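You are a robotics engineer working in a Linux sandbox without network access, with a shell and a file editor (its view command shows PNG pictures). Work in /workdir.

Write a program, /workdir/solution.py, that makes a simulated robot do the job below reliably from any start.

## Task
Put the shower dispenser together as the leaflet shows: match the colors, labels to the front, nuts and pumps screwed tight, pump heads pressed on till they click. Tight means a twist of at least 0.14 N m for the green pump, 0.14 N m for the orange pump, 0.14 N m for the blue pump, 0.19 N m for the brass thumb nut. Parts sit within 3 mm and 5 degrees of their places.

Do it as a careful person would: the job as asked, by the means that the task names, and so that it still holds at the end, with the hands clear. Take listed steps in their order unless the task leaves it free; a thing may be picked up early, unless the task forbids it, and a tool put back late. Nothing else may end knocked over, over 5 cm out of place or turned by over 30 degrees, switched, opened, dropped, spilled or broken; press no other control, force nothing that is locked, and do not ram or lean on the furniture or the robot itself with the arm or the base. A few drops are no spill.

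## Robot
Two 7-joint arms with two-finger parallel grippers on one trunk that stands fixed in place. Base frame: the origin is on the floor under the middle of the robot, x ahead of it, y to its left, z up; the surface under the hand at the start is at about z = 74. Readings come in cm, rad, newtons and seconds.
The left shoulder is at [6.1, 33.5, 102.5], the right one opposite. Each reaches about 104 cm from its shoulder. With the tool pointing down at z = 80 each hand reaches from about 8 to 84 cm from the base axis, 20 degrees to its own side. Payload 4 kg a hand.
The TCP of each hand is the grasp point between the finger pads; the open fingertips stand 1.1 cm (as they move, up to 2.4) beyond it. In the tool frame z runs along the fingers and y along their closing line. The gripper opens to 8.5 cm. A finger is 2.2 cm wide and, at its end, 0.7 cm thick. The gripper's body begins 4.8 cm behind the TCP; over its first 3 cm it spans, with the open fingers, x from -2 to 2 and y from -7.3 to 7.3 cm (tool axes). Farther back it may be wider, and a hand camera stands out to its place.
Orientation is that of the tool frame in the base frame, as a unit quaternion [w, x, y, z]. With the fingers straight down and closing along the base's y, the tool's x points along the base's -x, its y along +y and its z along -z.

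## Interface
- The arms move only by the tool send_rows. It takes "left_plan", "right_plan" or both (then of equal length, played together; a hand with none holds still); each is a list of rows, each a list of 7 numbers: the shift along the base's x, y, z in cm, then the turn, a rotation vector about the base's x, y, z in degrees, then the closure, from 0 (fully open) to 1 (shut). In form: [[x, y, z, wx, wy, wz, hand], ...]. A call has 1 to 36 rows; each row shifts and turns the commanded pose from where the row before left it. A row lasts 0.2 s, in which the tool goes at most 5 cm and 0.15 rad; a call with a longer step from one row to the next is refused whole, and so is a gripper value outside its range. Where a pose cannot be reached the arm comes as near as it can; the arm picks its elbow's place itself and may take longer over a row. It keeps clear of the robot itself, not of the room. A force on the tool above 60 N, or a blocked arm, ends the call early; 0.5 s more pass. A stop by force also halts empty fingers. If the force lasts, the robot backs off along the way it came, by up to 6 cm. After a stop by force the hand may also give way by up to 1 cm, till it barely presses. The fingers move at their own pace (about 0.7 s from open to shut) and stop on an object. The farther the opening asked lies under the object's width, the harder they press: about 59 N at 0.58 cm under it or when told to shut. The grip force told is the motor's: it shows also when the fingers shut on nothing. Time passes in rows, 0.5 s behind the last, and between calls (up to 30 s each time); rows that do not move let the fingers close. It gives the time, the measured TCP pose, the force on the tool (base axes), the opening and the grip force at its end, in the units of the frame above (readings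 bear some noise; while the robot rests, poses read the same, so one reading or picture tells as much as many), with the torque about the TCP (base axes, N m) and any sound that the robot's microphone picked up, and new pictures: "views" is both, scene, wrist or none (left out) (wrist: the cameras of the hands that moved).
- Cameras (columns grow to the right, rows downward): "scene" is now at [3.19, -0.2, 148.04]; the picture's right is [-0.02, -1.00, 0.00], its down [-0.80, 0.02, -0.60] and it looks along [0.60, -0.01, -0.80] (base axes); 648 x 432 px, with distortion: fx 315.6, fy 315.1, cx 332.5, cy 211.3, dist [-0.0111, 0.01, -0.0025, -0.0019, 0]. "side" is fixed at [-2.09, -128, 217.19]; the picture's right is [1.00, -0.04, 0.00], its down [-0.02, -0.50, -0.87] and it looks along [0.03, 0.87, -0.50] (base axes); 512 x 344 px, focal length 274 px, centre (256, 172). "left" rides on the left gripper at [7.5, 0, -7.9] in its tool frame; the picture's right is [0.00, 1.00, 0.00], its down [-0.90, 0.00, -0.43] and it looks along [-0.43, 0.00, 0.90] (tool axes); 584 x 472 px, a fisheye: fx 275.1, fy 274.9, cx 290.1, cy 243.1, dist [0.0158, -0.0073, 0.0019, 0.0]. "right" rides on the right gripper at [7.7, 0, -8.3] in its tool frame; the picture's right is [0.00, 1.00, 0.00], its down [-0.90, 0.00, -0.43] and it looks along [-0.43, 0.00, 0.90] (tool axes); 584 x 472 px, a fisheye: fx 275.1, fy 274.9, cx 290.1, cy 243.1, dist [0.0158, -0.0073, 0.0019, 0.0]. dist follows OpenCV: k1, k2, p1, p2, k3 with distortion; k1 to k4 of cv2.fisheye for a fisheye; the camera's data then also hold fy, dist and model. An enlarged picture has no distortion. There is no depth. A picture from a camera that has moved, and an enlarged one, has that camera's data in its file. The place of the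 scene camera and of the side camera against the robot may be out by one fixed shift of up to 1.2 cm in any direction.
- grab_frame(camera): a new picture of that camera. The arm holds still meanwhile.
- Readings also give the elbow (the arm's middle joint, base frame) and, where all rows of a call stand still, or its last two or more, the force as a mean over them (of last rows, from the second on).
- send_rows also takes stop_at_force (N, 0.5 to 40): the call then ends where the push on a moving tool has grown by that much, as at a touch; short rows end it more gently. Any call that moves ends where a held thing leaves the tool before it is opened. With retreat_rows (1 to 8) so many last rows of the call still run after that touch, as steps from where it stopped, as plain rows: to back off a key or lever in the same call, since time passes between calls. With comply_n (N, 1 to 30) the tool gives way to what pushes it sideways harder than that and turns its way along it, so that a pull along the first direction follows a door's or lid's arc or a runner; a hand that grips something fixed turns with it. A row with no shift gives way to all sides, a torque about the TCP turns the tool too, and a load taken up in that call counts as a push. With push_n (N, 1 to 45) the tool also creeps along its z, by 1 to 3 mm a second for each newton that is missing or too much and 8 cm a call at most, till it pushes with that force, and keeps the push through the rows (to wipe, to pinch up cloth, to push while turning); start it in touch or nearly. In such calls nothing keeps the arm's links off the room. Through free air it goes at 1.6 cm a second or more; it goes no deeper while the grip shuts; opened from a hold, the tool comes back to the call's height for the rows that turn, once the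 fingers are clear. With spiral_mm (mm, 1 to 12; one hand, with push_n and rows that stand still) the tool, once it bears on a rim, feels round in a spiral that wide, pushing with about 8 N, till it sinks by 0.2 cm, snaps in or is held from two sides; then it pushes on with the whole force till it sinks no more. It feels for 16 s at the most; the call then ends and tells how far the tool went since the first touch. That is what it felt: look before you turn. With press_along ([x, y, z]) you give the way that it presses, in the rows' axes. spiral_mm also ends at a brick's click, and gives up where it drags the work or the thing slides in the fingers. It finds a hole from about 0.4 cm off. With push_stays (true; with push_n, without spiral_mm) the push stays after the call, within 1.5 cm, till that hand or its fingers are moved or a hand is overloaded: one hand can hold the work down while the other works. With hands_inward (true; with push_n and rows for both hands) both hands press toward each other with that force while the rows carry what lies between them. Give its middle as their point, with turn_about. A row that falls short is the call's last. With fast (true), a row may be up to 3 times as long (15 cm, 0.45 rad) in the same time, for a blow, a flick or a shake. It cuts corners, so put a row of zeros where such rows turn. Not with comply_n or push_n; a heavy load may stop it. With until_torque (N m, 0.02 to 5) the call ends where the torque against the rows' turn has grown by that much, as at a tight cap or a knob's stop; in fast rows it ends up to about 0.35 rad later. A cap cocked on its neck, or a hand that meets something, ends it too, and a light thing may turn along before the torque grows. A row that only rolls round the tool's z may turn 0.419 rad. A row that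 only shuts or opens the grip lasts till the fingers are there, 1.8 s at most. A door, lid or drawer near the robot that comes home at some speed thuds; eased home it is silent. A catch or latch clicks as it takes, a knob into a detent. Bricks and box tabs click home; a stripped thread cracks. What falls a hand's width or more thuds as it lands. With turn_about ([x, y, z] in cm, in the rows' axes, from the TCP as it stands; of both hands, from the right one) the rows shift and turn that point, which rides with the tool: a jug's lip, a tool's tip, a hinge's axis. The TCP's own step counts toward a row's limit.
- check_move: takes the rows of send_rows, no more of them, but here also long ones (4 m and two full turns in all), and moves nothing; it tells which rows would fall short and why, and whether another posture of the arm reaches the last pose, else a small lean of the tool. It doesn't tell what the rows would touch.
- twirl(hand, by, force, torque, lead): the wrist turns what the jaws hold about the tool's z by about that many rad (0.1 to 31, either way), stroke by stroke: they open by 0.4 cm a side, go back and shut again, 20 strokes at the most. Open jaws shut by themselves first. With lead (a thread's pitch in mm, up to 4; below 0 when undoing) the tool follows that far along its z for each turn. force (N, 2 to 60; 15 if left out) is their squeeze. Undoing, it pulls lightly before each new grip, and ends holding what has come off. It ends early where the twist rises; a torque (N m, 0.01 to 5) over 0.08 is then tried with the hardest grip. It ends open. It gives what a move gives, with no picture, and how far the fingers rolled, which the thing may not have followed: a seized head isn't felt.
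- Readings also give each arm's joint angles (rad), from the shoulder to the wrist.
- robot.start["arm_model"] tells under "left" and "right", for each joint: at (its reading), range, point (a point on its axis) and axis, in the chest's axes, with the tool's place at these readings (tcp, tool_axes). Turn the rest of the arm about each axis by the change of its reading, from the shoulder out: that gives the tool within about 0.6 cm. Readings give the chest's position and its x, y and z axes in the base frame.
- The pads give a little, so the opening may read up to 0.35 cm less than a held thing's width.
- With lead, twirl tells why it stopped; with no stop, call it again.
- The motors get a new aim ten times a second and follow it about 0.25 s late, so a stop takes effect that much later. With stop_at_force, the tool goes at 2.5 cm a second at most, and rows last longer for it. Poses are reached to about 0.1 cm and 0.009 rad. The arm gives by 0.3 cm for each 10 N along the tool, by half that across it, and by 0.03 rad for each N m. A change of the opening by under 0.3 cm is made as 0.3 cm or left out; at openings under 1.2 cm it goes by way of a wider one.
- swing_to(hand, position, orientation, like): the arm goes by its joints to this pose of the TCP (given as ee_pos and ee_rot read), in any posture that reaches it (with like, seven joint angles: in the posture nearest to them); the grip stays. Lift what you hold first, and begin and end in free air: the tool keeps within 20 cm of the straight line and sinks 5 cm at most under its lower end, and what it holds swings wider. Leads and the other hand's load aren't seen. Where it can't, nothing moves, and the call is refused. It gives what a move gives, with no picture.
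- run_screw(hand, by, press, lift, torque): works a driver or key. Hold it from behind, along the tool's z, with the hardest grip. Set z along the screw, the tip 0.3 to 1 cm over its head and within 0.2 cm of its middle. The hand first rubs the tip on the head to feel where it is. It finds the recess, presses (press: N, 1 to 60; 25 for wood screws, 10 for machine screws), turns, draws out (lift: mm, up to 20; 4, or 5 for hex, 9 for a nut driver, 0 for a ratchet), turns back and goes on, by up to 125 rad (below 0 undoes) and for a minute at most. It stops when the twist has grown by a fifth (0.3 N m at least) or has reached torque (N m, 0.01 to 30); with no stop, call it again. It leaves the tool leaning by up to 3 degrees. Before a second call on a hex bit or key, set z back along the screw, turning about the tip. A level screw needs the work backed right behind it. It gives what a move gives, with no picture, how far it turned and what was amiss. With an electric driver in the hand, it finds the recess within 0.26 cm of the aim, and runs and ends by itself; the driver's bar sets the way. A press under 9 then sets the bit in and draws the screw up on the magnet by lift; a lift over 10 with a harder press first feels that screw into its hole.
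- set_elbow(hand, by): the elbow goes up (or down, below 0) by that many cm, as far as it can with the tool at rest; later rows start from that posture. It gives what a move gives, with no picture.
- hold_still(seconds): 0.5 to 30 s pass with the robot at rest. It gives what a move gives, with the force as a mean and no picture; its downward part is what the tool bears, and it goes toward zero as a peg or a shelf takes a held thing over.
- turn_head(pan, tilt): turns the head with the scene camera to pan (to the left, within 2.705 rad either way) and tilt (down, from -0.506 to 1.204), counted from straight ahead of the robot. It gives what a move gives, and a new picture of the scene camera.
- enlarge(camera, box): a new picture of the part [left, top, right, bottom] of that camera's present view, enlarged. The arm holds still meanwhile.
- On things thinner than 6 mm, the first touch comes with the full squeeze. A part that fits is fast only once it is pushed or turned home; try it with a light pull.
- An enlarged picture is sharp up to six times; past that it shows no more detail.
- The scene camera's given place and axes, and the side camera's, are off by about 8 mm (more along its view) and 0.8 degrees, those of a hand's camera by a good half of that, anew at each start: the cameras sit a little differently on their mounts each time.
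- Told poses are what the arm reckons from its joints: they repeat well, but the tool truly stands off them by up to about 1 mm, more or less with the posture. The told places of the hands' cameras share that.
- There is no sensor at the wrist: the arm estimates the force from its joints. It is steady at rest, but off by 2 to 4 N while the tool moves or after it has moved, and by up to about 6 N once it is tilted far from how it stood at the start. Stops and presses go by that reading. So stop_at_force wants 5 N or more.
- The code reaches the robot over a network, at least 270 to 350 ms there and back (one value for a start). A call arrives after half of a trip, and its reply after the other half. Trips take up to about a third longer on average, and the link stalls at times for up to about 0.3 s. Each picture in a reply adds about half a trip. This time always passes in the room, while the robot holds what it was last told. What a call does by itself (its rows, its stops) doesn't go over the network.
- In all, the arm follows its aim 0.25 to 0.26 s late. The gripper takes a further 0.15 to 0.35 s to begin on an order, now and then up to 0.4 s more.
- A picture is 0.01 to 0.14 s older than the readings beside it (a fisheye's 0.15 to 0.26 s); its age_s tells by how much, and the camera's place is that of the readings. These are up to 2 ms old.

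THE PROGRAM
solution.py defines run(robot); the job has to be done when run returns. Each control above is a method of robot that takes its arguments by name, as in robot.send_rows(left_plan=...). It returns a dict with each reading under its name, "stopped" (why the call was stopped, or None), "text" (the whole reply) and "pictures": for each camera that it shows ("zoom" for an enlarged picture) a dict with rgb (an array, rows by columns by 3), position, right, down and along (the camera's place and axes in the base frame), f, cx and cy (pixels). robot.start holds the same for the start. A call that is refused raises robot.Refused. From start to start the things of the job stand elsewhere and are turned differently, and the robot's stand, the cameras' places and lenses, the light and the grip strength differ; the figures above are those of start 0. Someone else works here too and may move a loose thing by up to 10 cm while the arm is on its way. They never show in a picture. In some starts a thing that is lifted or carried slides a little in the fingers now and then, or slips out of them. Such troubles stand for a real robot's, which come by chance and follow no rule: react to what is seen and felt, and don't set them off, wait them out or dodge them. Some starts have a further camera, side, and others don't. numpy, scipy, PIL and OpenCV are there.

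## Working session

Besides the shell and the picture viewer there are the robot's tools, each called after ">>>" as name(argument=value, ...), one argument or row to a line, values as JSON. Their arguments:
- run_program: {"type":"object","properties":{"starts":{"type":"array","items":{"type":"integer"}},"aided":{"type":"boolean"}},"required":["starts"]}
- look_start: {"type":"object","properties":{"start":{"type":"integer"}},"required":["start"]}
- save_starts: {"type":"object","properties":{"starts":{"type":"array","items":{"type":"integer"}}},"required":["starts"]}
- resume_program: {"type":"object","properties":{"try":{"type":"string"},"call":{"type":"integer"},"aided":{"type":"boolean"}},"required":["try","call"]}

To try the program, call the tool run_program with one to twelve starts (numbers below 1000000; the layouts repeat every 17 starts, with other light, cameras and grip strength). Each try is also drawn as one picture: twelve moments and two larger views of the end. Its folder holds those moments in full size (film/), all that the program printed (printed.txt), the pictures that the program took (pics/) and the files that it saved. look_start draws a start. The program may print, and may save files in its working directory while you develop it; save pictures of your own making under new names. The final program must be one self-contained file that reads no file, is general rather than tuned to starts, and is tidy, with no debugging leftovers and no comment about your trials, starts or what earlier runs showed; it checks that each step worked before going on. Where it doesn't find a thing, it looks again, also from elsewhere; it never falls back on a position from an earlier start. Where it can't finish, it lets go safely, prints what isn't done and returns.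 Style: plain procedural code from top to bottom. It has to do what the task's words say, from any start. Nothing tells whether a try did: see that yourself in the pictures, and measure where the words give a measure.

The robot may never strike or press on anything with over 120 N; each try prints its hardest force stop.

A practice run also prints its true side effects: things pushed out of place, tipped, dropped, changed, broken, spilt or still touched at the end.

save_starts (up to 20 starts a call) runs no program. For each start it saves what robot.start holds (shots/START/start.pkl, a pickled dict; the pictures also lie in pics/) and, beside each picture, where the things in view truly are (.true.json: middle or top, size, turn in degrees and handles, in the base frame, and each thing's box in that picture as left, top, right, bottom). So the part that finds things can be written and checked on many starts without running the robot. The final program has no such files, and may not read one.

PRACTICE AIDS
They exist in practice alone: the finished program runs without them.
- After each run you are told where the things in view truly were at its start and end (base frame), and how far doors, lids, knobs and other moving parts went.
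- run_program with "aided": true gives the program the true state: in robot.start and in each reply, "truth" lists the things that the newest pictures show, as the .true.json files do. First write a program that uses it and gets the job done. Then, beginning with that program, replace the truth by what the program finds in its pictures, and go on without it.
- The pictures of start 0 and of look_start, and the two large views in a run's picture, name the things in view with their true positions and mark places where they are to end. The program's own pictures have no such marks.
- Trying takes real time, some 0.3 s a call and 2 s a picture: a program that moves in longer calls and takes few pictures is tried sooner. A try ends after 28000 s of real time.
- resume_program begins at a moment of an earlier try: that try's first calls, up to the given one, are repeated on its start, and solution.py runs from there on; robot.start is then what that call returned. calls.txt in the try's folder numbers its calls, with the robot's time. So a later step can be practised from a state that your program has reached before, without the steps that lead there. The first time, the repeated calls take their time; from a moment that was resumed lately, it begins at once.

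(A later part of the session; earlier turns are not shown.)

```bash
cd /workdir/src; cat 10_base.py 20_motion.py 25_parts.py
```

```text
from functools import cache
from itertools import permutations, product

import cv2
import numpy as np
from scipy.spatial import cKDTree
from scipy.spatial.transform import Rotation

UP = np.array([0.0, 0.0, 1.0])


# ---------------------------------------------------------------- poses (4 x 4 matrices, cm)

def pose(position=(0, 0, 0), yaw=0.0, turn=None):
    """A pose from a position and either a yaw in degrees or a rotation vector."""
    m = np.eye(4)
    m[:3, :3] = Rotation.from_rotvec(np.radians(yaw) * UP if turn is None else turn).as_matrix()
    m[:3, 3] = position
    return m


def apply(m, points):
    return np.asarray(points, float) @ m[:3, :3].T + m[:3, 3]


def inverse(m):
    return np.linalg.inv(m)


def nudge(m, step):
    """The pose shifted by step[:3] and turned about its own origin by step[3:], in outer axes."""
    out = pose(m[:3, 3] + step[:3], turn=step[3:])
    out[:3, :3] = out[:3, :3] @ m[:3, :3]
    return out


def raised(m, height):
    return pose(height * UP) @ m


def difference(a, b):
    """The step that takes pose b to pose a."""
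    return np.r_[a[:3, 3] - b[:3, 3], Rotation.from_matrix(a[:3, :3] @ b[:3, :3].T).as_rotvec()]


def yaw_of(m):
    return np.degrees(np.arctan2(m[1, 0] - m[0, 1], m[0, 0] + m[1, 1]))


def lean_of(m):
    return np.degrees(np.arccos(np.clip(m[2, 2], -1, 1)))


def bearing_of(v):
    return np.degrees(np.arctan2(v[1], v[0]))


def wrap(degrees, period=360.0):
    return (degrees + period / 2) % period - period / 2


def unit(v):
    return v / np.maximum(np.linalg.norm(v, axis=-1, keepdims=True), 1e-9)


# ---------------------------------------------------------------- shapes

def prism(z0, z1, hx, hy=None, corner=None, at=(0, 0), frame=None, edges="tbs"):
    """An upright prism on a rounded rectangle; with hx alone, a cylinder.
    edges names those that show: t top, b bottom, s sides, r a rounded top that shows only as an outline."""
    hy, corner = (hx, hx) if hy is None else (hy, corner or 0.0)
    place = (np.eye(4) if frame is None else frame) @ pose((*at, (z0 + z1) / 2))
    return {"place": place, "back": inverse(place), "half": np.array([hx, hy, (z1 - z0) / 2]),
            "corner": corner, "edges": edges}


def outline(part, step):
    """Points and tangents round a prism's cross-section."""
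    r = part["corner"]
    a, b = part["half"][:2] - r
    points, tangents = [], []
    for k, (sx, sy) in enumerate([(1, 1), (-1, 1), (-1, -1), (1, -1)]):
        if r > 0:
            n = max(int(np.pi / 2 * r / step), 3 if a + b == 0 else 1)
            angle = (k + (np.arange(n) + 0.5) / n) * np.pi / 2
            points.append(np.c_[sx * a + r * np.cos(angle), sy * b + r * np.sin(angle)])
            tangents.append(np.c_[-np.sin(angle), np.cos(angle)])
        run = np.array([-sy, 0.0] if k % 2 == 0 else [0.0, sx])
        length = 2 * (a if k % 2 == 0 else b)
        n = int(np.ceil(length / step))
        if n:
            start = np.array([sx * a, sy * b]) + r * np.array([run[1], -run[0]])
            points.append(start + np.outer((np.arange(n) + 0.5) / n * length, run))
            tangents.append(np.tile(run, (n, 1)))
    return np.pad(np.vstack(points), ((0, 0), (0, 1))), np.pad(np.vstack(tangents), ((0, 0), (0, 1)))


def make_shape(solids, holes=(), step=0.3):
    points, tangents, sharp = [], [], []
    for part in [*solids, *holes]:
        rim, run = outline(part, step)
        for letter, sign in (("t", 1), ("r", 1), ("b", -1)):
            if letter in part["edges"]:
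                points.append(apply(part["place"], rim + sign * part["half"] * UP))
                tangents.append(run @ part["place"][:3, :3].T)
                sharp += len(rim) * [letter != "r"]
    corners = np.vstack([apply(part["place"], part["half"] * list(product((-1, 1), repeat=3))) for part in solids])
    return {"solids": solids, "holes": holes, "step": step, "low": corners.min(axis=0), "high": corners.max(axis=0),
            "points": np.vstack(points), "tangents": np.vstack(tangents), "sharp": np.array(sharp)}


def prism_distance(part, points):
    q = np.abs(apply(part["back"], points)) - part["half"] + [part["corner"], part["corner"], 0]
    x, y, z = q[..., 0], q[..., 1], q[..., 2]
    flat = np.hypot(np.maximum(x, 0), np.maximum(y, 0)) + np.minimum(np.maximum(x, y), 0) - part["corner"]
    return np.hypot(np.maximum(flat, 0), np.maximum(z, 0)) + np.minimum(np.maximum(flat, z), 0)


def distance(shape, points):
    """Signed distance from points (in the shape's frame) to the shape."""
    d = np.min([prism_distance(part, points) for part in shape["solids"]], axis=0)
    for hole in shape["holes"]:
        wider = dict(hole, half=hole["half"] + [0, 0, 0.05])
        d = np.maximum(d, -prism_distance(wider, points))
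    return d


def passage(low, high, origins, rays):
    """How far along the rays they enter and leave a box."""
    near, far = (low - origins) / (rays + 1e-9), (high - origins) / (rays + 1e-9)
    return np.maximum(np.minimum(near, far).max(axis=-1), 0), np.maximum(near, far).min(axis=-1)


def hidden(things, points, eye):
    """Which points are hidden from the eye by any of the things, given as (shape, pose)."""
    out = np.zeros(len(points), bool)
    for shape, place in things:
        starts = apply(inverse(place), points)
        rays = apply(inverse(place), eye) - starts
        for part in shape["solids"]:
            enter, leave = passage(-part["half"], part["half"], apply(part["back"], starts), rays @ part["back"][:3, :3].T)
            hit = ~out & (enter < np.minimum(leave, 1))
            if hit.any():
                shares = np.linspace(enter[hit], np.minimum(leave[hit], 1), 11, axis=1)[:, 1:-1, None]
                out[hit] = distance(shape, starts[hit, None] + shares * rays[hit, None]).min(axis=1) < -0.015
    return out


def visible_edges(shape, eye):
    """Points and tangents of the edges that an eye (in the shape's frame) sees, and which are outlines."""
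    points, tangents = [shape["points"]], [shape["tangents"]]
    for part in shape["solids"]:
        if "s" not in part["edges"]:
            continue
        ex, ey, _ = apply(part["back"], eye)
        r = part["corner"]
        centres = (part["half"][:2] - r) * np.array([[1, 1], [-1, 1], [-1, -1], [1, -1]])
        away = centres - [ex, ey]
        span = np.linalg.norm(away, axis=1)
        if span.min() < r + 0.2 or (abs(ex) < part["half"][0] and abs(ey) < part["half"][1]):
            continue
        bearing = np.arctan2(away[:, 1], away[:, 0])
        n = max(int(2 * part["half"][2] / shape["step"]), 2)
        heights = ((np.arange(n) + 0.5) / n * 2 - 1) * part["half"][2]
        for side in (1, -1):
            touch = bearing + side * np.arcsin(r / span)
            k = np.argmax(side * wrap(touch - np.arctan2(-ey, -ex), 2 * np.pi))
            spot = centres[k] + side * r * np.array([-np.sin(touch[k]), np.cos(touch[k])])
            points.append(apply(part["place"], np.c_[np.tile(spot, (n, 1)), heights]))
            tangents.append(np.tile(part["place"][:3, 2], (n, 1)))
    points, tangents = np.vstack(points), np.vstack(tangents)
    beyond = points[:, None] - unit(eye - points)[:, None] * np.geomspace(0.08, 1.4, 12)[:, None]
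    outer = distance(shape, beyond).min(axis=1) > -0.005
    sharp = np.pad(shape["sharp"], (0, len(points) - len(shape["sharp"])), constant_values=True)
    keep = (sharp | outer) & ~hidden([(shape, np.eye(4))], points, eye)
    return points[keep], tangents[keep], outer[keep]


# ---------------------------------------------------------------- the arms

SIDES = {"left": 1, "right": -1}
DOWN = np.diag([-1.0, 1.0, -1.0, 1.0])
OPENING = 8.5
POSTURE = [0, 0.4, 0, 1.4, 0, 1.34, 0]
state = {"robot": None, "readings": {}, "gap": {}, "load": {}, "heard": "", "surveys": 0}


class Trouble(Exception):
    """A step did not go as it should."""


class Lost(Trouble):
    """A thing is nowhere to be seen."""


def call(control, **arguments):
    try:
        reply = getattr(state["robot"], control)(**arguments)
    except state["robot"].Refused as refusal:
        raise Trouble(f"{control} was refused: {refusal}") from None
    if "left_ee_pos" in reply:
        state["readings"] = reply
    state["heard"] += str(reply.get("heard", ""))
    return reply


def reading(hand, name):
    return state["readings"][f"{hand}_{name}"]


def tool_pose(position, yaw):
    """The tool pointing straight down; at yaw 0 its camera is on the robot's side."""
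    return pose(position, yaw) @ DOWN


def measured(hand):
    w, x, y, z = reading(hand, "ee_rot")
    return pose(reading(hand, "ee_pos"), turn=Rotation.from_quat([x, y, z, w]).as_rotvec())


def fingertip(gap):
    """How far the fingertips stand beyond the TCP at this opening."""
    return np.sqrt(5.75 ** 2 - (gap / 2 - 0.55) ** 2) - 3.3


def opening(width):
    """How far the fingers open to go round a thing of this width."""
    return 1.2 * width + 0.85


def gripper_boxes(gap):
    """The gripper as boxes (lowest and highest corner) in the tool frame."""
    half, tip = gap / 2, fingertip(gap)
    side = np.array([[[-1.15, half, tip - 3.8], [1.15, half + 0.75, tip + 0.05]],
                     [[-1.2, half + 0.7, tip - 3.8], [1.2, half + 1.45, tip - 0.9]],
                     [[-2.0, half - 0.2, tip - 6.5], [2.0, half + 3.1, tip - 3.8]],
                     [[-2.0, 1.3, -12.0], [2.0, 7.0, tip - 6.0]]])
    mirrored = np.sort(side * [1, -1, 1], axis=1)
    return np.vstack([side, mirrored, [[[-1.0, -4.0, -12.0], [1.0, 4.0, -4.7]]]])


@cache
def hand_points(gap):
    """Points on the surface of the gripper, its camera and the wrist, in the tool frame."""
    beyond = [[[6.4, -1.3, -11], [9.8, 1.3, -7.6]], [[-4.6, -5, -18], [8, 5, -13.5]], [[-5, -5, -36], [5, 5, -18]]]
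    points = []
    for low, high in [*gripper_boxes(gap), *np.array(beyond)]:
        counts = ((high - low) / (1.2 if high[2] > -6 else 2.2)).astype(int) + 2
        grid = np.array(list(product(*map(np.linspace, low, high, counts))))
        points.append(grid[np.any((grid == low) | (grid == high), axis=1)])
    return np.vstack(points)


def shoulder(hand):
    return np.add(state["robot"].start["chest position"], state["robot"].start["arm_model"][hand]["point"][1])


@cache
def limbs(hand):
    """The lengths from shoulder to elbow, to wrist, to TCP."""
    model = state["robot"].start["arm_model"][hand]
    return np.linalg.norm(np.diff([*model["point"][1:6:2], model["tcp"]], axis=0), axis=1)


def to_wrist(hand, m):
    """The way from the shoulder to the wrist for this tool pose."""
    return m[:3, 3] - limbs(hand)[2] * m[:3, 2] - shoulder(hand)


def slack(hand, m):
    """How much farther than to this pose the arm could stretch, in cm."""
    return limbs(hand)[:2].sum() - np.linalg.norm(to_wrist(hand, m))


def wrist_bend(hand, m):
    """With the elbow up, how far the wrist is bent in all, and how far toward the arm's underside (degrees)."""
    (upper, fore, _), way = limbs(hand), to_wrist(hand, m)
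    span, side = np.linalg.norm(way), unit(np.cross(UP, way))
    angle = np.arccos(np.clip((fore ** 2 + span ** 2 - upper ** 2) / (2 * fore * span), -1, 1))
    forearm = Rotation.from_rotvec(angle * side).apply(way / span)
    along, under = np.clip([forearm @ m[:3, 2], np.cross(side, forearm) @ m[:3, 2]], -1, 1)
    return np.degrees([np.arccos(along), np.arcsin(under)])


def leaned(hand, m, depth=2.3):
    """The pose, leaned about a point this far below the TCP as much as the arm needs to reach it."""
    centre = m[:3, 3] - depth * UP
    axis = unit(np.cross(m[:3, 3] - shoulder(hand), UP))
    for angle in np.radians(np.arange(0, 45, 0.5)):
        out = pose(centre, turn=angle * axis) @ pose(-centre) @ m
        if slack(hand, out) >= 1.0:
            break
    return out


def wrist_turn(hand, target):
    """The turn about the vertical to the target that leaves the wrist joint nearest its middle,
    and the joint's angle after it (degrees)."""
    model = state["robot"].start["arm_model"][hand]
    sense = -np.sign(np.dot(model["axis"][6], np.subtract(model["tcp"], model["point"][6])))
    here = measured(hand)
    swing = wrap(bearing_of(to_wrist(hand, target)) - bearing_of(to_wrist(hand, here)))
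    wound = sense * np.degrees(reading(hand, "joint angles")[6]) - swing
    after = wrap(wound + yaw_of(target @ DOWN) - yaw_of(here @ DOWN))
    return after - wound, after


def line(a, b, step, spin=None):
    """The poses, one for each row, from a straight to b; spin is the turn about the vertical on the way."""
    yaws = [yaw_of(m @ DOWN) for m in (a, b)]
    spin = wrap(yaws[1] - yaws[0]) if spin is None else spin
    first, last = (difference(m, tool_pose((0, 0, 0), yaw)) for m, yaw in zip((a, b), yaws))
    way = last - first
    count = int(max(np.linalg.norm(way[:3]) / step, np.hypot(np.radians(spin), np.linalg.norm(way[3:])) / 0.12)) + 1
    return [nudge(tool_pose((0, 0, 0), yaws[0] + spin * t), first + way * t) for t in np.arange(1, count + 1) / count]


def send(hand, steps, **options):
    """Plays steps (cm, rad) at the hand's present opening, and checks that it keeps its load."""
    closure = float(np.clip(1 - state["gap"][hand] / OPENING, 0, 1))
    rows = [[*map(float, step[:3]), *map(float, np.degrees(step[3:])), closure] for step in steps]
    for first in range(0, len(rows), 36):
        reply = call("send_rows", **{f"{hand}_plan": rows[first:first + 36]}, **options)
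        if reply["stopped"]:
            break
    if hand in state["load"] and reading(hand, "finger_gap") < state["load"][hand]["width"] - 0.6:
        raise Trouble(f"the {state['load'].pop(hand)['name']} slipped out of the {hand} hand")
    if reply["stopped"] and "stop_at_force" not in options:
        raise Trouble(reply["stopped"])
    return reply


def move(hand, targets, step=4.5, still=0, **options):
    """Moves through the targets in straight lines. Tells whether a touch ended the move."""
    poses = [measured(hand)]
    for target in targets:
        poses += line(poses[-1], target, step)
    steps = [difference(after, before) for before, after in zip(poses, poses[1:])]
    return bool(send(hand, steps + still * [np.zeros(6)], **options)["stopped"])


def set_gap(hand, gap):
    state["gap"][hand] = gap
    send(hand, [np.zeros(6)])
    return reading(hand, "finger_gap")


# ---------------------------------------------------------------- the parts (origin at the foot, front toward -y)

TABLE = 74.0
COLOURS = ("green", "orange", "blue")
POCKETS = (-6.2, 0.0, 6.2)
STUDS = (-11.2, 11.2)
FLOOR, RIM, POST, STUD = 0.8, 2.8, 11.2, 13.2
BOTTLE_HEIGHT, BAR_HEIGHT, STAND_HEIGHT, STEM = 13.2, 0.9, 10.0, 4.1
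HOME = {"bottle": 0.0, "bar": 0.0, "nut": 0.6, "pump": 0.9, "head": 0.75}
PARTS = ([f"{colour} bottle" for colour in COLOURS] + ["bar", "first nut", "second nut"]
         + [f"{colour} {part}" for part in ("pump", "head") for colour in COLOURS])
ALONG_Y = pose(turn=(np.pi / 2, 0, 0))

SHAPES = {
    "holder": make_shape(
        [prism(0, RIM, 12.77, 3.57)]
        + [prism(RIM, POST, 0.78, at=(x, 0), edges="ts") for x in STUDS]
        + [prism(POST, STUD, 0.29, at=(x, 0), edges="ts") for x in STUDS],
        [prism(FLOOR, RIM, 2.52, 2.52, at=(x, 0), edges="t") for x in POCKETS], step=0.4),
    "bottle": make_shape(
        [prism(0.22, 9.35, 2.4, 2.4, 0.7, edges="rbs"), prism(9.35, 10, 2.01, 2.01, 0.6, edges="t"),
         prism(10, 12, 1.18, edges="s"), prism(12, BOTTLE_HEIGHT, 1.11, edges="ts")],
        [prism(10, BOTTLE_HEIGHT, 0.89, edges="t")]),
    "bar": make_shape(
        [prism(0, BAR_HEIGHT, 12.8, 2.2)],
        [prism(0, BAR_HEIGHT, 1.355, at=(x, 0)) for x in POCKETS]
        + [prism(0, BAR_HEIGHT, 0.33, at=(x, 0), edges="t") for x in STUDS]),
    "nut": make_shape(
        [prism(0, 0.38, 0.68, edges="b"), prism(0.38, 1.48, 1.245, edges="rbs"), prism(1.48, 1.53, 1.207, edges="t")],
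        [prism(0, 1.53, 0.33)], step=0.15),
    "pump": make_shape(
        [prism(0.1, 1.78, 1.593, edges="rbs"), prism(1.78, 2.05, 1.428, edges="t"), prism(2.05, 3.0, 0.79),
         prism(3.0, 3.96, 0.397, edges="rbs"), prism(3.96, 4.15, 0.298, edges="t"),
         prism(-1.55, 0.1, 0.55, edges="s"), prism(-7.65, -1.55, 0.256, edges="bs")], step=0.2),
    "head": make_shape(
        [prism(0.14, 1.72, 1.122, edges="rbs"), prism(1.72, 1.86, 1.045, edges="t"),
         prism(0.9, 2.65, 0.343, at=(0, 1.484), frame=ALONG_Y, edges="s"),
         prism(0, 1.1, 0.343, frame=pose((0, -2.6, 1.484), turn=(np.radians(109), 0, 0)), edges="ts")],
        [prism(0.14, 1.0, 0.42, edges="b")], step=0.15),
    "stand": make_shape(
        [prism(0, 0.9, 8.5, 3.5), prism(9.2, STAND_HEIGHT, 8.5, 2.0)]
        + [prism(0.9, 9.2, 0.45, 2.0, at=(x, 0), edges="s") for x in (-8.05, 8.05)], step=0.5),
    "leaflet": make_shape(
        [prism(0, 29.7, 21, 0.2, frame=pose((0, -9.4, 0), turn=(np.radians(-27), 0, 0))),
         prism(0, 27, 21, 0.2, frame=pose((0, 9.4, 0), turn=(np.radians(11), 0, 0)), edges="")], step=1.0),
}
```

```bash
cd /workdir/src; cat 30_fit.py 35_camera.py 40_find.py
```

```text
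# ---------------------------------------------------------------- pictures and edge fitting

def project(view, points):
    q = apply(inverse(view["camera"]), points)
    return q[..., :2] / np.maximum(q[..., 2:], 0.5) * view["f"] + view["centre"]


def back_project(view, pixels, height):
    """Where the rays through these pixels meet the level plane at this height."""
    pixels = np.asarray(pixels, float)
    rays = np.concatenate([(pixels - view["centre"]) / view["f"], np.ones(pixels.shape[:-1] + (1,))], -1)
    rays = rays @ view["camera"][:3, :3].T
    eye = view["camera"][:3, 3]
    return eye + rays * (height - eye[2]) / np.minimum(rays[..., 2:], -1e-3)


def sample(image, pixels):
    flat = np.asarray(pixels, np.float32).reshape(-1, 2)
    grid = np.pad(flat, ((0, -len(flat) % 256 + 256), (0, 0))).reshape(-1, 256, 2)
    out = cv2.remap(image, grid, None, cv2.INTER_LINEAR, borderMode=cv2.BORDER_REPLICATE)
    return out.reshape(-1, *image.shape[2:])[:len(flat)].reshape(np.shape(pixels)[:-1] + image.shape[2:])


def in_sight(view, points):
    """Which points lie in the picture and are not behind the gripper."""
    pixels = project(view, points)
    size = np.array(view["rgb"].shape[1::-1])
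    depth = (points - view["camera"][:3, 3]) @ view["camera"][:3, 2]
    column, row = np.moveaxis(np.clip(pixels, 0, size - 1).astype(int) // 4, -1, 0)
    return np.all((pixels >= 4) & (pixels <= size - 5), axis=-1) & (depth > 1) & (depth < view["free"][row, column])


def edges_in_view(view, shape, place, others):
    """The shape's edge points (in its own frame) and tangents that should show in the view."""
    eye = view["camera"][:3, 3]
    points, tangents, outer = visible_edges(shape, apply(inverse(place), eye))
    pixels = project(view, apply(place, points))
    keep = in_sight(view, apply(place, points))
    if outer.any():
        gap = cKDTree(pixels[outer]).query(pixels)[0]
        spacing = shape["step"] * view["f"] / np.linalg.norm(eye - place[:3, 3])
        keep &= outer | (gap > np.hypot(3.0, spacing / 2))
    keep[keep] = ~hidden(others, apply(place, points[keep]), eye)
    return points[keep], tangents[keep]


def match_edges(view, points, tangents, reach):
    """Searches across each edge point, up to reach pixels away, for the edge in the picture.
    Gives its offset, its strength, and how a shift of the point changes the offset."""
    pixels = project(view, points)
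    run = unit(project(view, points + 0.02 * tangents) - pixels)
    across = np.c_[run[:, 1], -run[:, 0]]
    offsets = np.arange(-np.ceil(reach) - 1.5, np.ceil(reach) + 1.75, 0.5)
    line = pixels[:, None] + across[:, None] * offsets[:, None]
    profile = np.mean([sample(view["smooth"], line + s * run[:, None]) for s in (-1.5, 0, 1.5)], axis=0)
    slope = np.linalg.norm(profile[:, 2:] - profile[:, :-2], axis=2)
    before, middle, after = slope[:, :-2], slope[:, 1:-1], slope[:, 2:]
    offsets = offsets[2:-2]
    merit = np.sqrt(middle) * (middle >= before) * (middle > after) * np.exp(-0.5 * (offsets / reach) ** 2)
    at = np.arange(len(points)), merit.argmax(axis=1)
    bend = np.minimum(before[at] - 2 * middle[at] + after[at], -1e-6)
    offset = offsets[at[1]] + np.clip(0.25 * (before[at] - after[at]) / bend, -0.25, 0.25)
    shift = np.stack([np.sum((project(view, points + 0.01 * axis) - pixels) * across, axis=1) / 0.01
                      for axis in np.eye(3)], axis=1)
    return offset, middle[at] * (merit[at] > 0), shift


def fit(shape, start, views, spread, reach, others=(), axes=None):
    """Moves a shape from its start pose onto the edges in the views.
    spread: how far each of the six freedoms may be off (cm, degrees), along axes if given.
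    reach: how far to search, in cm. Gives the pose and the share of edge points that it explains."""
    basis = np.kron(np.eye(2), np.eye(3) if axes is None else axes[:3, :3])
    prior = basis @ np.diag(1 / np.maximum(np.r_[spread[:3], np.radians(spread[3:])], 1e-5) ** 2) @ basis.T
    place, share = start, 0.0
    for stage, part in enumerate((1.0, 0.7, 0.5, 0.35, 0.2, 0.1, 0.0, 0.0)):
        if stage % 3 == 0:
            seen = [edges_in_view(view, shape, place, others) for view in views]
        rows, misses, strengths, scales = [], [], [], []
        for view, (points, tangents) in zip(views, seen):
            if len(points) < 4:
                continue
            points = apply(place, points)
            per_cm = view["f"] / np.median(np.linalg.norm(points - view["camera"][:3, 3], axis=1))
            span = max(part * reach * per_cm, 2.5)
            offset, strength, shift = match_edges(view, points, tangents @ place[:3, :3].T, span)
            rows.append(np.c_[shift, np.cross(points - place[:3, 3], shift)])
            misses.append(offset)
            strengths.append(strength)
            scales.append(np.full(len(offset), span / 4))
        if not rows:
            return start, 0.0
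        rows, miss, strength, scale = np.vstack(rows), *map(np.concatenate, (misses, strengths, scales))
        step = np.zeros(6)
        for soften in (3.0, 2.0, 1.0, 1.0):
            weight = strength ** 2 / (strength ** 2 + 36) / (1 + ((miss - rows @ step) / (soften * scale)) ** 2)
            weighted = rows.T * weight / (3 * scale) ** 2
            step = np.linalg.solve(weighted @ rows + prior, weighted @ miss + prior @ difference(start, place))
        place = nudge(place, step)
        share = np.sum((strength > 2.5) & (np.abs(miss - rows @ step) < 1.3)) / max(len(miss), 20)
    return place, share


# ---------------------------------------------------------------- the hand cameras

MOUNT = pose((7.69, 0, -8.31), turn=(0, np.radians(-25.5), 0)) @ pose(yaw=90)
WIDE, NEAR, HELD = [130, 30, 450, 350], [150, 110, 430, 390], [170, 130, 410, 370]
SPOT, FINGERS = [200, 153, 380, 333], [120, 250, 460, 460]
FINGER_OUTLINE = np.array([
    [[1.004, -4.994, 0.864], [1.032, -4.325, 0.818]], [[0.644, -4.258, 1.035], [-0.682, -4.256, 1.025]],
    [[-1.043, -4.255, 0.607], [-1.050, -4.255, -2.591]], [[1.129, -4.911, -0.133], [1.134, -4.892, 0.460]],
    [[0.912, -1.512, -4.834], [0.907, -0.789, -4.832]], [[0.917, -0.718, -4.859], [0.915, -0.065, -5.034]],
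    [[-1.025, -4.418, -2.993], [-1.252, -3.247, -4.331]]])
mounts = {}


def make_view(picture, tool, mount, gap):
    """A picture with its camera's pose and, for every fourth pixel, the depth at which the gripper blocks it."""
    rgb = picture["rgb"]
    centre = np.array([picture["cx"], picture["cy"]])
    pixels = np.stack(np.meshgrid(np.arange(2, rgb.shape[1] + 2, 4), np.arange(2, rgb.shape[0] + 2, 4)), -1)
    rays = np.dstack([(pixels - centre) / picture["f"], np.ones(pixels.shape[:2])]) @ mount[:3, :3].T
    free = np.full(pixels.shape[:2], 1e3, np.float32)
    for box in gripper_boxes(gap):
        enter, leave = passage(*box, mount[:3, 3], rays)
        free = np.where(enter < leave, np.minimum(free, enter), free)
    return {"rgb": rgb, "smooth": cv2.GaussianBlur(rgb.astype(np.float32), (0, 0), 0.7), "f": picture["f"],
            "centre": centre, "camera": tool @ mount, "free": cv2.erode(free, np.ones((3, 3)))}


def look(hand, box):
    picture = call("enlarge", camera=hand, box=box)["pictures"]["zoom"]
    return make_view(picture, measured(hand), mounts.get(hand, MOUNT), reading(hand, "finger_gap"))


def find_mount(view):
    """The camera's true pose in the tool frame, from the outline of the wide open gripper in its picture,
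    and the share of that outline which fits."""
    ends = np.vstack([FINGER_OUTLINE, FINGER_OUTLINE[:, ::-1] * [1, -1, 1]])
    runs = np.repeat(ends[:, 1] - ends[:, 0], 8, axis=0)
    points = np.repeat(ends[:, 0], 8, axis=0) + runs * np.tile((np.arange(8) + 0.5) / 8, len(ends))[:, None]
    tangents = unit(runs)
    view = dict(view, camera=MOUNT)
    run = unit(project(view, points + 0.02 * tangents) - project(view, points))
    outward = 4 * np.c_[run[:, 1], -run[:, 0]]
    shifts = np.mgrid[-1:1.01:0.08, -1:1.01:0.08, -2.2:2.21:0.12].reshape(3, -1).T @ MOUNT[:3, :3].T
    pixels = project(view, points - shifts[:, None])
    light = cv2.GaussianBlur(np.minimum(view["rgb"].max(axis=2), 110).astype(np.float32), (0, 0), 2.5)
    contrast = (sample(light, pixels + outward) - sample(light, pixels - outward)).mean(axis=1)
    mount = nudge(MOUNT, np.r_[shifts[contrast.argmax()], 0, 0, 0])
    for reach, tilt in ((5, 0.001), (4, 0.002), (3, 0.004), (2.5, 0.008), (2.5, 0.012), (2.5, 0.012)):
        prior = np.diag([0, 0, 0, 1, 9, 1]) / tilt ** 2
        miss, strength, shift = match_edges(dict(view, camera=mount), points, tangents, reach)
        rows = -np.c_[shift, np.cross(points - mount[:3, 3], shift)]
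        step = np.zeros(6)
        for _ in range(5):
            weighted = rows.T * (strength > 6) / (1 + ((miss - rows @ step) / (reach / 5)) ** 2)
            step = np.linalg.solve(weighted @ rows + prior + 1e-3 * np.eye(6),
                                   weighted @ miss + prior @ difference(MOUNT, mount))
        mount = nudge(mount, step)
    return mount, np.mean((strength > 6) & (np.abs(miss) < 0.8))


# ---------------------------------------------------------------- finding things

CELL = 0.3
SKYLINE = TABLE + 15
TABLE_TOP = np.array([[30.0, -56.0], [92.0, 56.0]])
# Each tint's hue, the spread of that hue, and its least saturation.
HUES = {"green": (125, 35, 0.3), "orange": (25, 12, 0.52), "blue": (212, 25, 0.3), "brass": (43, 11, 0.3),
        "wood": (31, 9, 0.28)}
TINTS = {"holder": "white", "leaflet": "white", "stand": "wood", "bar": "dark", "head": "dark", "nut": "brass"}
YAWS = {"holder": (0, 180), "leaflet": (-150, -30), "stand": (0, 180), "bar": (0, 180), "head": (0, 360),
        "bottle": (0, 90), "nut": (0, 1), "pump": (0, 1)}


def ramp(x, low, high):
    return np.clip((x - low) / (high - low), 0, 1)


def likeness(view, tint):
    """For each pixel, how much its colour is like the tint, from 0 to 1."""
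    if tint in view:
        return view[tint]
    soft = cv2.GaussianBlur(view["smooth"], (0, 0), 1.0)
    hue, saturation, value = cv2.split(cv2.cvtColor(soft, cv2.COLOR_RGB2HSV))
    table = np.dstack([*np.mgrid[36:70, -42:42], np.full((34, 84), TABLE)])
    shown = sample(soft, project(view, table))[in_sight(view, table)]
    ratio = np.log((soft + 8) / (np.median(shown if len(shown) > 20 else soft.reshape(-1, 3), axis=0) + 8))
    light = ratio.mean(axis=2)
    grey = np.maximum(ramp(np.abs(1.5 * (ratio[..., 1] - light)), 0.03, 0.06), ramp(-light, 1.0, 1.4))
    grey *= 1 - ramp(saturation, 0.28, 0.45) * ramp(value, 30, 60)
    if tint == "dark":
        like = grey * ramp(-light, 0.05, 0.3)
    elif tint == "white":
        like = grey * ramp(light, -0.3, 0.0)
    else:
        middle, width, least = HUES[tint]
        like = ramp(np.abs(hue - middle), 1.3 * width, 0.7 * width) * ramp(saturation - least, -0.08, 0.1)
        like *= ramp(value, 12, 30)
        if tint == "brass":
            like = np.maximum(like, 0.7 * grey * ramp(light, 0.05, 0.2))
    view[tint] = like.astype(np.float32)
    return view[tint]


def level_maps(views, tint, grid, height):
    """The views laid onto a level plane and averaged: edge directions (as doubled angles) and likeness."""
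    points = np.dstack([grid, np.full(grid.shape[:2], height)])
    total, count = np.zeros((3, *grid.shape[:2]), np.float32), np.full(grid.shape[:2], 0.3, np.float32)
    for view in views:
        pixels = project(view, points)
        shown = cv2.erode(in_sight(view, points).astype(np.uint8), np.ones((3, 3)))
        flat = cv2.GaussianBlur(sample(view["smooth"], pixels), (0, 0), 0.6)
        gx, gy = (cv2.Sobel(flat, cv2.CV_32F, *order, scale=1 / 8) for order in ((0, 1), (1, 0)))
        power = np.sum(gx ** 2 + gy ** 2, axis=2) + 40
        total += shown * np.stack([np.sum(gx ** 2 - gy ** 2, axis=2) / power, np.sum(2 * gx * gy, axis=2) / power,
                                   sample(likeness(view, tint), pixels)])
        count += shown
    return total / count


def pattern(shape, rest):
    """What a shape resting in this pose shows to the level maps: points, and their weights on edge
    directions (a complex number) and on likeness."""
    rng = np.random.default_rng(0)
    points, tangents, _ = visible_edges(shape, apply(inverse(rest), (0, 0, 500)))
    points, tangents = apply(rest, points), tangents @ rest[:3, :3].T
    level = rng.permutation(np.flatnonzero((np.abs(tangents[:, 2]) < 0.3) & (points[:, 2] < SKYLINE)))[:70]
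    low, high = apply(rest, shape["points"]).min(axis=0), apply(rest, shape["points"]).max(axis=0)
    cloud = rng.uniform(low - [2, 2, 0], high + [2, 2, 0], (8000, 3))
    bulk = cloud[distance(shape, apply(inverse(rest), cloud)) < 0, 2]
    cloud[:, 2] = rng.choice(np.quantile(bulk[bulk < SKYLINE], (0.2, 0.5, 0.8), method="nearest"), len(cloud))
    within = cloud[distance(shape, apply(inverse(rest), cloud)) < -0.1][:40]
    apart = np.min([distance(shape, apply(inverse(rest), cloud * [1, 1, 0] + z * UP))
                    for z in np.linspace(low[2], high[2], 12)], axis=0)
    around = cloud[(apart > 0.9) & (apart < 1.8)][:40]
    edge = -(tangents[level, 0] + 1j * tangents[level, 1]) ** 2 / len(level)
    return (np.vstack([points[level], within, around]), np.r_[edge, np.zeros(len(within) + len(around))],
            np.r_[np.zeros(len(level)), np.full(len(within), 1 / len(within)), np.full(len(around), -0.7 / len(around))])


def search(shape, rest, yaws, tint, views, region, count):
    """The most likely poses, with their scores, of a shape resting somewhere in a region of the table."""
    points, edge, like = pattern(shape, rest)
    radius = np.linalg.norm(points[edge != 0, :2], axis=1).max()
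    pad = int(np.linalg.norm(points[:, :2], axis=1).max() / CELL) + 2
    nx, ny = np.ceil((region[1] - region[0]) / CELL).astype(int)
    grid = region[0] + CELL * np.dstack(np.mgrid[-pad:nx + pad, -pad:ny + pad])
    heights = np.round(points[:, 2] * 2.5) / 2.5
    maps = {z: level_maps(views, tint, grid, z) for z in set(heights)}
    best, best_yaw = np.full((nx, ny), -9.0, np.float32), np.zeros((nx, ny))
    for yaw in np.arange(*yaws, np.clip(np.degrees(1.4 * CELL / radius), 2, 10)):
        cells = np.round(apply(pose(yaw=yaw), points)[:, :2] / CELL).astype(int) + pad
        turned = edge * np.exp(2j * np.radians(yaw))
        score = np.zeros((nx, ny), np.float32)
        for (i, j), z, weights in zip(cells, heights, np.c_[turned.real, turned.imag, like].astype(np.float32)):
            for channel in np.flatnonzero(weights):
                score += weights[channel] * maps[z][channel, i:i + nx, j:j + ny]
        best_yaw[score > best] = yaw
        best = np.maximum(best, score)
    peaks = np.argwhere(best == cv2.dilate(best, np.ones((15, 15))))
    peaks = peaks[np.argsort(-best[tuple(peaks.T)])[:count]]
    return [(best[i, j], pose((*(region[0] + CELL * np.array([i, j])), 0), best_yaw[i, j]) @ rest) for i, j in peaks]
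```

```bash
cd /workdir/src; cat 50_world.py
```

```text
# ---------------------------------------------------------------- what stands where, and ways past it

things = {}
built = []
views = []
pockets = {}


def kind(name):
    return name.split()[-1]


def scenery(*left_out):
    return [(SHAPES[kind(name)], place) for name, place in things.items() if name not in left_out]


def extent(name, place):
    """The lowest and highest corner of the box round a thing in this pose."""
    points = apply(place, SHAPES[kind(name)]["points"])
    return np.array([points.min(axis=0), points.max(axis=0)])


def base(name):
    """The thing that a part goes onto."""
    return {"pump": name.replace("pump", "bottle"), "head": name.replace("head", "pump")}.get(kind(name), "holder")


def seat(name):
    """Where a part first comes to rest; screwing or pressing takes it lower by its HOME."""
    which = name.split()[0]
    if kind(name) == "bottle":
        return things["holder"] @ pose((pockets[which], 0, FLOOR))
    if kind(name) == "bar":
        return things["holder"] @ pose((0, 0, POST))
    if kind(name) == "nut":
        return things["holder"] @ pose((STUDS[which == "second"], 0, POST + BAR_HEIGHT + HOME["nut"]))
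    height = BOTTLE_HEIGHT - 0.7 if kind(name) == "pump" else STEM - 0.35
    return pose(apply(things[base(name)], height * UP), yaw_of(things["holder"]))


def clearances(tools, gap, others):
    """How near the hand comes to each of the other things in these tool poses, up to 3 cm."""
    points, out = np.vstack([apply(tool, hand_points(gap)) for tool in tools]), []
    for shape, place in others:
        local = apply(inverse(place), points)
        near = local[np.all((local > shape["low"] - 3) & (local < shape["high"] + 3), axis=1)]
        out.append(distance(shape, near).min() if len(near) else 3.0)
    return np.array(out)


def hang(hand, tool):
    """How far the fingers or their load reach below the TCP in this tool pose."""
    load = state["load"].get(hand)
    return max(tool[2, 3] - extent(load["name"], tool @ load["inside"])[0, 2], 2.4) if load else 2.4


def column(hand, m, start, end):
    """Tool poses straight above m from one height to another, each leaned as the arm needs."""
    heights = np.linspace(start, end, int(abs(end - start) / 4) + 2)
    return [leaned(hand, raised(m, height), hang(hand, m)) for height in heights]


def travel(hand, target, height=0.0):
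    """Goes up, across above everything, and feels its way down to this height above the target."""
    for other in SIDES:
        if other != hand:
            park(other)
    fly(hand, target, height)


def fly(hand, target, height=0.0):
    here, load = measured(hand), state["load"].get(hand, {}).get("name")
    tops = [extent(name, place)[1, 2] for name, place in things.items() if name not in ("leaflet", load)]
    floor = max(tops, default=TABLE + 28) + 2.0 + max(hang(hand, here), hang(hand, target))
    for level in floor + np.arange(0, 15, 3):
        rise = column(hand, here, 0, max(level - here[2, 3], 0))
        drop = column(hand, target, max(level - target[2, 3], height), height)
        across = line(rise[-1], drop[0], 4.4, wrist_turn(hand, drop[0])[0])
        if np.all(clearances(across, OPENING, scenery(load)) > 1.5):
            break
    move(hand, rise[1:] + across, still=2)
    check_arrival(hand, drop[0])
    if level - target[2, 3] > height and move(hand, drop, still=1, stop_at_force=10):
        raise Trouble(f"the {hand} hand met something on its way down")
    check_arrival(hand, drop[-1])


def check_arrival(hand, target):
    miss = difference(target, measured(hand))
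    if np.linalg.norm(miss[:3]) > 2.0 or np.linalg.norm(miss[3:]) > 0.2:
        raise Trouble(f"the {hand} hand cannot get to its place")


def park(hand):
    """Takes the hand out of the way, into an easy posture with every joint far from its ends."""
    spot, here = tool_pose((52, 36 * SIDES[hand], TABLE + 34), 180), measured(hand)
    if np.linalg.norm(difference(spot, here)) > 0.5:
        move(hand, column(hand, here, 0, max(spot[2, 3] - here[2, 3], 0)))
        try:
            call("swing_to", hand=hand, position=spot[:3, 3].tolist(), orientation=[0, 1, 0, 0], like=POSTURE)
        except Trouble:
            fly(hand, spot)


def strain(hand, tool, gap, others):
    """How awkward a tool pose is: too far, too near the other arm or other things, or hard on the wrist."""
    crowding = np.interp(clearances([tool], gap, others), (-3, 0, 0.4, 2), (100, 20, 3, 0)).sum()
    across = -min(SIDES[hand] * tool[1, 3], SIDES[hand] * (shoulder(hand) + to_wrist(hand, tool))[1])
    lean = lean_of(tool @ DOWN)
    bend, under = wrist_bend(hand, raised(tool, 0.4 * lean))[0], wrist_bend(hand, tool)[1]
    wound = (wrist_turn(hand, tool)[1] / 130) ** 4 * (1 + (lean / 25) ** 2)
    return (20 * max(1.2 - slack(hand, tool), 0) + max(across - 15, 0) + crowding
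            + max(bend - 104, 0) + 0.6 * max(10 - under, 0) + wound)


# ---------------------------------------------------------------- the survey

STATIONS = ((59, 24, 25), (62, 12, 170), (60, 34, -100))
TUMBLES = {"bottle": [(0, 90)], "pump": [(0, 90)], "nut": [(0, 90), (0, 180)], "head": [(13, 85), (-13, -85), (0, 180)]}
LEDGES = {"stand": 0.9, "holder": RIM, "bar": BAR_HEIGHT}


def stations(hand, turn):
    side, shift = SIDES[hand], (0, -1, 1)[turn % 3]
    return [tool_pose((x - 6 * abs(shift), side * (y + 7 * shift), TABLE + 34), side * (yaw + 25 * shift))
            for x, y, yaw in STATIONS]


def calibrate(hand):
    """Finds how the hand's camera sits, against whichever background shows the fingers best."""
    found = []
    state["gap"][hand] = OPENING
    for station in stations(hand, 0) + stations(hand, 1):
        travel(hand, station)
        found.append(find_mount(look(hand, FINGERS)))
        if found[-1][1] > 0.85 - 0.07 * len(found):
            break
    mounts[hand] = max(found, key=lambda mount: mount[1])[0]


def add_view(hand, tool, box):
    state["gap"][hand] = OPENING
    travel(hand, tool)
    views.append(dict(look(hand, box), things=dict(things)))


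def sliding(shift, turn=6.0):
    """The spread of a fit for a thing that can only have slid on its support."""
    return shift, shift, 0.03, 0.05, 0.05, turn


def fallen(place):
    return lean_of(place) > 30


def resting(name, turn):
    """A thing turned as in the given pose, and laid on the table with its middle over the origin."""
    low, high = extent(name, turn)
    return pose((*-(low + high)[:2] / 2, TABLE - low[2])) @ turn


def taken(name, place):
    """Whether a thing in this pose would lie inside another one."""
    middle = apply(place @ SHAPES[kind(name)]["solids"][0]["place"], np.zeros((1, 3)))
    return any(prism_distance(part, apply(inverse(other), middle)) < 0.3
               for shape, other in scenery(name) for part in shape["solids"])


def sites(name):
    """The poses in which a thing may rest, each with the region in which to look for it:
    first those on the table or in the stand, then those on top of other things."""
    rests = [resting(name, pose(turn=(0, np.radians(tip), 0)) @ pose(yaw=roll)) for roll, tip in TUMBLES.get(kind(name), ())]
    if kind(name) == "pump":
        likely = [(pose((TABLE + STAND_HEIGHT) * UP), extent("stand", things["stand"])[:, :2] if "stand" in things else TABLE_TOP)]
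    else:
        rests, likely = [pose(TABLE * UP)] + rests, []
    ledges = [other for other in LEDGES if other in things and name in PARTS]
    return (likely + [(rest, TABLE_TOP) for rest in rests],
            [(raised(rest, things[other][2, 3] + LEDGES[other] - TABLE), extent(other, things[other])[:, :2])
             for other in ledges for rest in rests])


def candidates(name, rest, region, shown, close):
    """Fitted poses of a thing that rests like this somewhere in the region, each with its merit."""
    shape, tint = SHAPES[kind(name)], TINTS.get(kind(name), name.split()[0])
    first, last = (0, 360) if fallen(rest) else YAWS[kind(name)]
    large = kind(name) not in ("nut", "head")
    if 30 < lean_of(rest) < 150 or (close and kind(name) in ("bottle", "bar")):
        spread, reach = ((0.5, 0.5, 0.6, 4, 4, 8), 0.8) if large else ((0.5, 0.5, 0.15, 2, 2, 12), 0.4)
    else:
        reach = {"leaflet": 2.0, "stand": 1.0}.get(name, 0.5)
        spread = sliding(reach)
    sector = 60 if close else 360
    for yaw in range(first, last, sector):
        starts = search(shape, rest, (yaw, min(yaw + sector, last)), tint, shown, region, 8)
        for score, start in [s for s in starts if not taken(name, s[1])][:1 if close else 3]:
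            place, share = fit(shape, start, shown, spread, reach, scenery(name))
            yield (0.5 * score + 0.65 if close else score - 0.1 * fallen(rest)) + share, place


def find(name, shown, around=None):
    """Searches views for a thing in every pose in which it may rest, close views only around one spot.
    Gives the merit of what it found."""
    best = 1.3 if around is None else 1.65
    things.pop(name, None)
    for group, doubt in zip(sites(name), (0.0, 0.15)):
        for rest, region in group if best < 1.9 else ():
            region = region if around is None else np.clip(region, around - 3, around + 3)
            if np.ptp(region, axis=0).min() > 1:
                for merit, place in candidates(name, rest, region, shown, around is not None):
                    if merit - doubt > best:
                        best, things[name] = merit - doubt, place
    return best


def find_fixtures():
    """Brings the leaflet, the stand and the holder, with all that is built on it, up to date."""
    old = dict(things)
    for name in ("leaflet", "stand", "holder"):
        if name in old:
            things[name], share = fit(SHAPES[name], old[name], views, sliding(0.3), 0.3, scenery(name))
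            if share > 0.6:
                continue
        for part in built if name == "holder" else ():
            del things[part]
        find(name, views)
        if name in old:
            things.setdefault(name, old[name])
    if "holder" in old:
        if abs(wrap(yaw_of(things["holder"]) - yaw_of(old["holder"]))) > 90:
            things["holder"] = things["holder"] @ pose(yaw=180)
        things.update({part: things["holder"] @ inverse(old["holder"]) @ old[part] for part in built})


def survey():
    """Looks over the table with both hands and finds everything; while something is missing,
    it looks again from other places."""
    left = PARTS[len(built):]
    for _ in range(3):
        views.clear()
        for hand in SIDES:
            if hand not in mounts:
                calibrate(hand)
            for station in stations(hand, state["surveys"]):
                add_view(hand, station, WIDE)
        state["surveys"] += 1
        for name in left:
            things.pop(name, None)
        find_fixtures()
        for name in left[1:]:
            find(name, views)
        merit = find(left[0], views)
        if pockets:
            place, share = fit(SHAPES[kind(left[0])], raised(seat(left[0]), -HOME[kind(left[0])] / 2), views,
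                               (0.1, 0.1, 0.4, 0.5, 0.5, 10), 0.4, scenery(left[0]))
            if share > max(merit - 1.2, 0.5):
                things[left[0]] = place
        for view in views:
            view["things"] = dict(things)
        missing = [name for name in ["holder"] + left if name not in things]
        if not missing:
            return
    raise Lost("could not find the " + ", the ".join(missing))


def examine(name):
    """Looks at a part from three sides, to tell just how it rests."""
    middle = extent(name, things[name]).mean(axis=0)
    hand = "left" if middle[1] > 0 else "right"
    for side in (60, 180, 300):
        tools = {turn: leaned(hand, tool_pose(middle + 20 * UP, side + turn) @ pose((5.5, 0, 0)), 20)
                 for turn in (0, 25, -25, 50, -50)}
        turn = min(tools, key=lambda t: strain(hand, tools[t], OPENING, scenery()) + 0.03 * abs(t)
                   + 5 * hidden(scenery(name), middle[None], (tools[t] @ MOUNT)[:3, 3])[0])
        add_view(hand, tools[turn], SPOT)
    find(name, views[-3:], middle[:2])
    if name not in things:
        raise Trouble(f"cannot make out how the {name} rests")
    for view in views[-3:]:
        view["things"] = dict(things)


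# ---------------------------------------------------------------- labels and tags

def patch(x, y, z, half_width, half_height):
    return np.array([[x + half_width * u, y, z + half_height * v] for u, v in product((-1, -0.5, 0, 0.5, 1), repeat=2)])


LABEL = [patch(0, -2.4, 5.7, 1.2, 1.3), patch(0, -2.4, 9.15, 1.2, 0.25)]
TAGS = [patch(x, -3.57, 1.6, 1.2, 0.2) for x in POCKETS] + [patch(3.1, -3.57, 1.6, 0.6, 0.2)]
HUE_AXES = unit(np.array([[-1.0, 2, -1], [1, 0, -1], [-1, 0, 1]]))


def facing(eye, place, patches):
    """How squarely an eye sees patches on the front of a thing, from 0 to 1."""
    return min(-unit(apply(inverse(place), eye) - points.mean(axis=0))[1] for points in patches)


def patch_colours(name, place, patches, least):
    """The patches' colours (as logarithms) in the view that faces them best, or None if none shows them."""
    for view in sorted(views, key=lambda v: -facing(v["camera"][:3, 3], place, patches)):
        eye = view["camera"][:3, 3]
        if facing(eye, place, patches) < least:
            break
        others = [(SHAPES[kind(other)], then) for other, then in view["things"].items() if other != name]
        spots = [apply(place, points) for points in patches]
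        clear = [in_sight(view, points) & ~hidden(others, points, eye) for points in spots]
        unmoved = name in view["things"] and np.linalg.norm(view["things"][name][:3, 3] - place[:3, 3]) < 1
        if unmoved and np.mean(clear, axis=1).min() > 0.7:
            return np.log([np.median(sample(view["smooth"], project(view, points[shown])), axis=0) + 8
                           for points, shown in zip(spots, clear)])
    return None


def look_at_front(name, places, patches, tried):
    """Takes a picture of the front of a thing, for the one of its possible poses that is easiest to see."""
    options = []
    for place, hand, turn, span in product(places, SIDES, (0, 25, -25, 50, -50), (16, 12, 9)):
        spots = apply(place, np.vstack(patches))
        yaw = yaw_of(place) + 90 + turn
        tool = tool_pose((*spots.mean(axis=0)[:2], TABLE + 23), yaw) @ pose((span - MOUNT[0, 3], 0, 0))
        eye = (tool @ MOUNT)[:3, 3]
        if slack(hand, tool) > -3 and all(np.linalg.norm(eye - other) > 4 for other in tried):
            tool = leaned(hand, tool)
            eye = (tool @ MOUNT)[:3, 3]
            cost = strain(hand, tool, OPENING, scenery()) + 30 * hidden(scenery(name), spots, eye).mean()
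            options.append((cost - 20 * min(facing(eye, place, patches), 0.45), hand, tool))
    if not options:
        raise Trouble(f"cannot get a look at the front of the {name}")
    add_view(*min(options, key=lambda option: option[0])[1:], WIDE)
    tried.append(views[-1]["camera"][:3, 3])


def has_label(name, place):
    """Whether the bottle's front in this pose bears the label; None if no view shows it."""
    colours = patch_colours(name, place, LABEL, 0.18)
    return None if colours is None else colours[0].min() - colours[1].min() > np.log(1.7)


def read_label(name):
    """Turns the bottle's pose so that its front is the side with the label."""
    tried = []
    for _ in range(6):
        sides = [things[name] @ pose(yaw=yaw) for yaw in (0, 90, 180, 270)]
        answers = [has_label(name, side) for side in sides]
        labelled = [side for side, answer in zip(sides, answers) if answer]
        unseen = [side for side, answer in zip(sides, answers) if answer is None]
        if labelled or len(unseen) == 1:
            things[name] = (labelled or unseen)[0]
            return
        look_at_front(name, unseen or sides, LABEL, tried)
    raise Trouble(f"found no label on the {name}")


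def check_label(name):
    tried = []
    while has_label(name, things[name]) is None and len(tried) < 4:
        look_at_front(name, [things[name]], LABEL, tried)
    if not has_label(name, things[name]):
        raise Trouble(f"the label of the {name} is not at the front")


def read_tags():
    """Turns the holder's pose so that its front is the side with the tags, and reads each pocket's colour."""
    tried = []
    for _ in range(6):
        sides = [things["holder"] @ pose(yaw=yaw) for yaw in (0, 180)]
        answers = [patch_colours("holder", side, TAGS, 0.26) for side in sides]
        for side, colours in zip(sides, answers):
            if colours is not None:
                match = (colours[:3] - colours[3]) @ HUE_AXES.T
                order = max(permutations(range(3)), key=lambda p: match[range(3), p].sum())
                if match[range(3), order].min() > 0.08:
                    things["holder"] = side
                    pockets.update({COLOURS[colour]: x for colour, x in zip(order, POCKETS)})
                    return
        look_at_front("holder", [s for s, colours in zip(sides, answers) if colours is None] or sides, TAGS, tried)
    raise Trouble("found no colour tags on the holder")
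```

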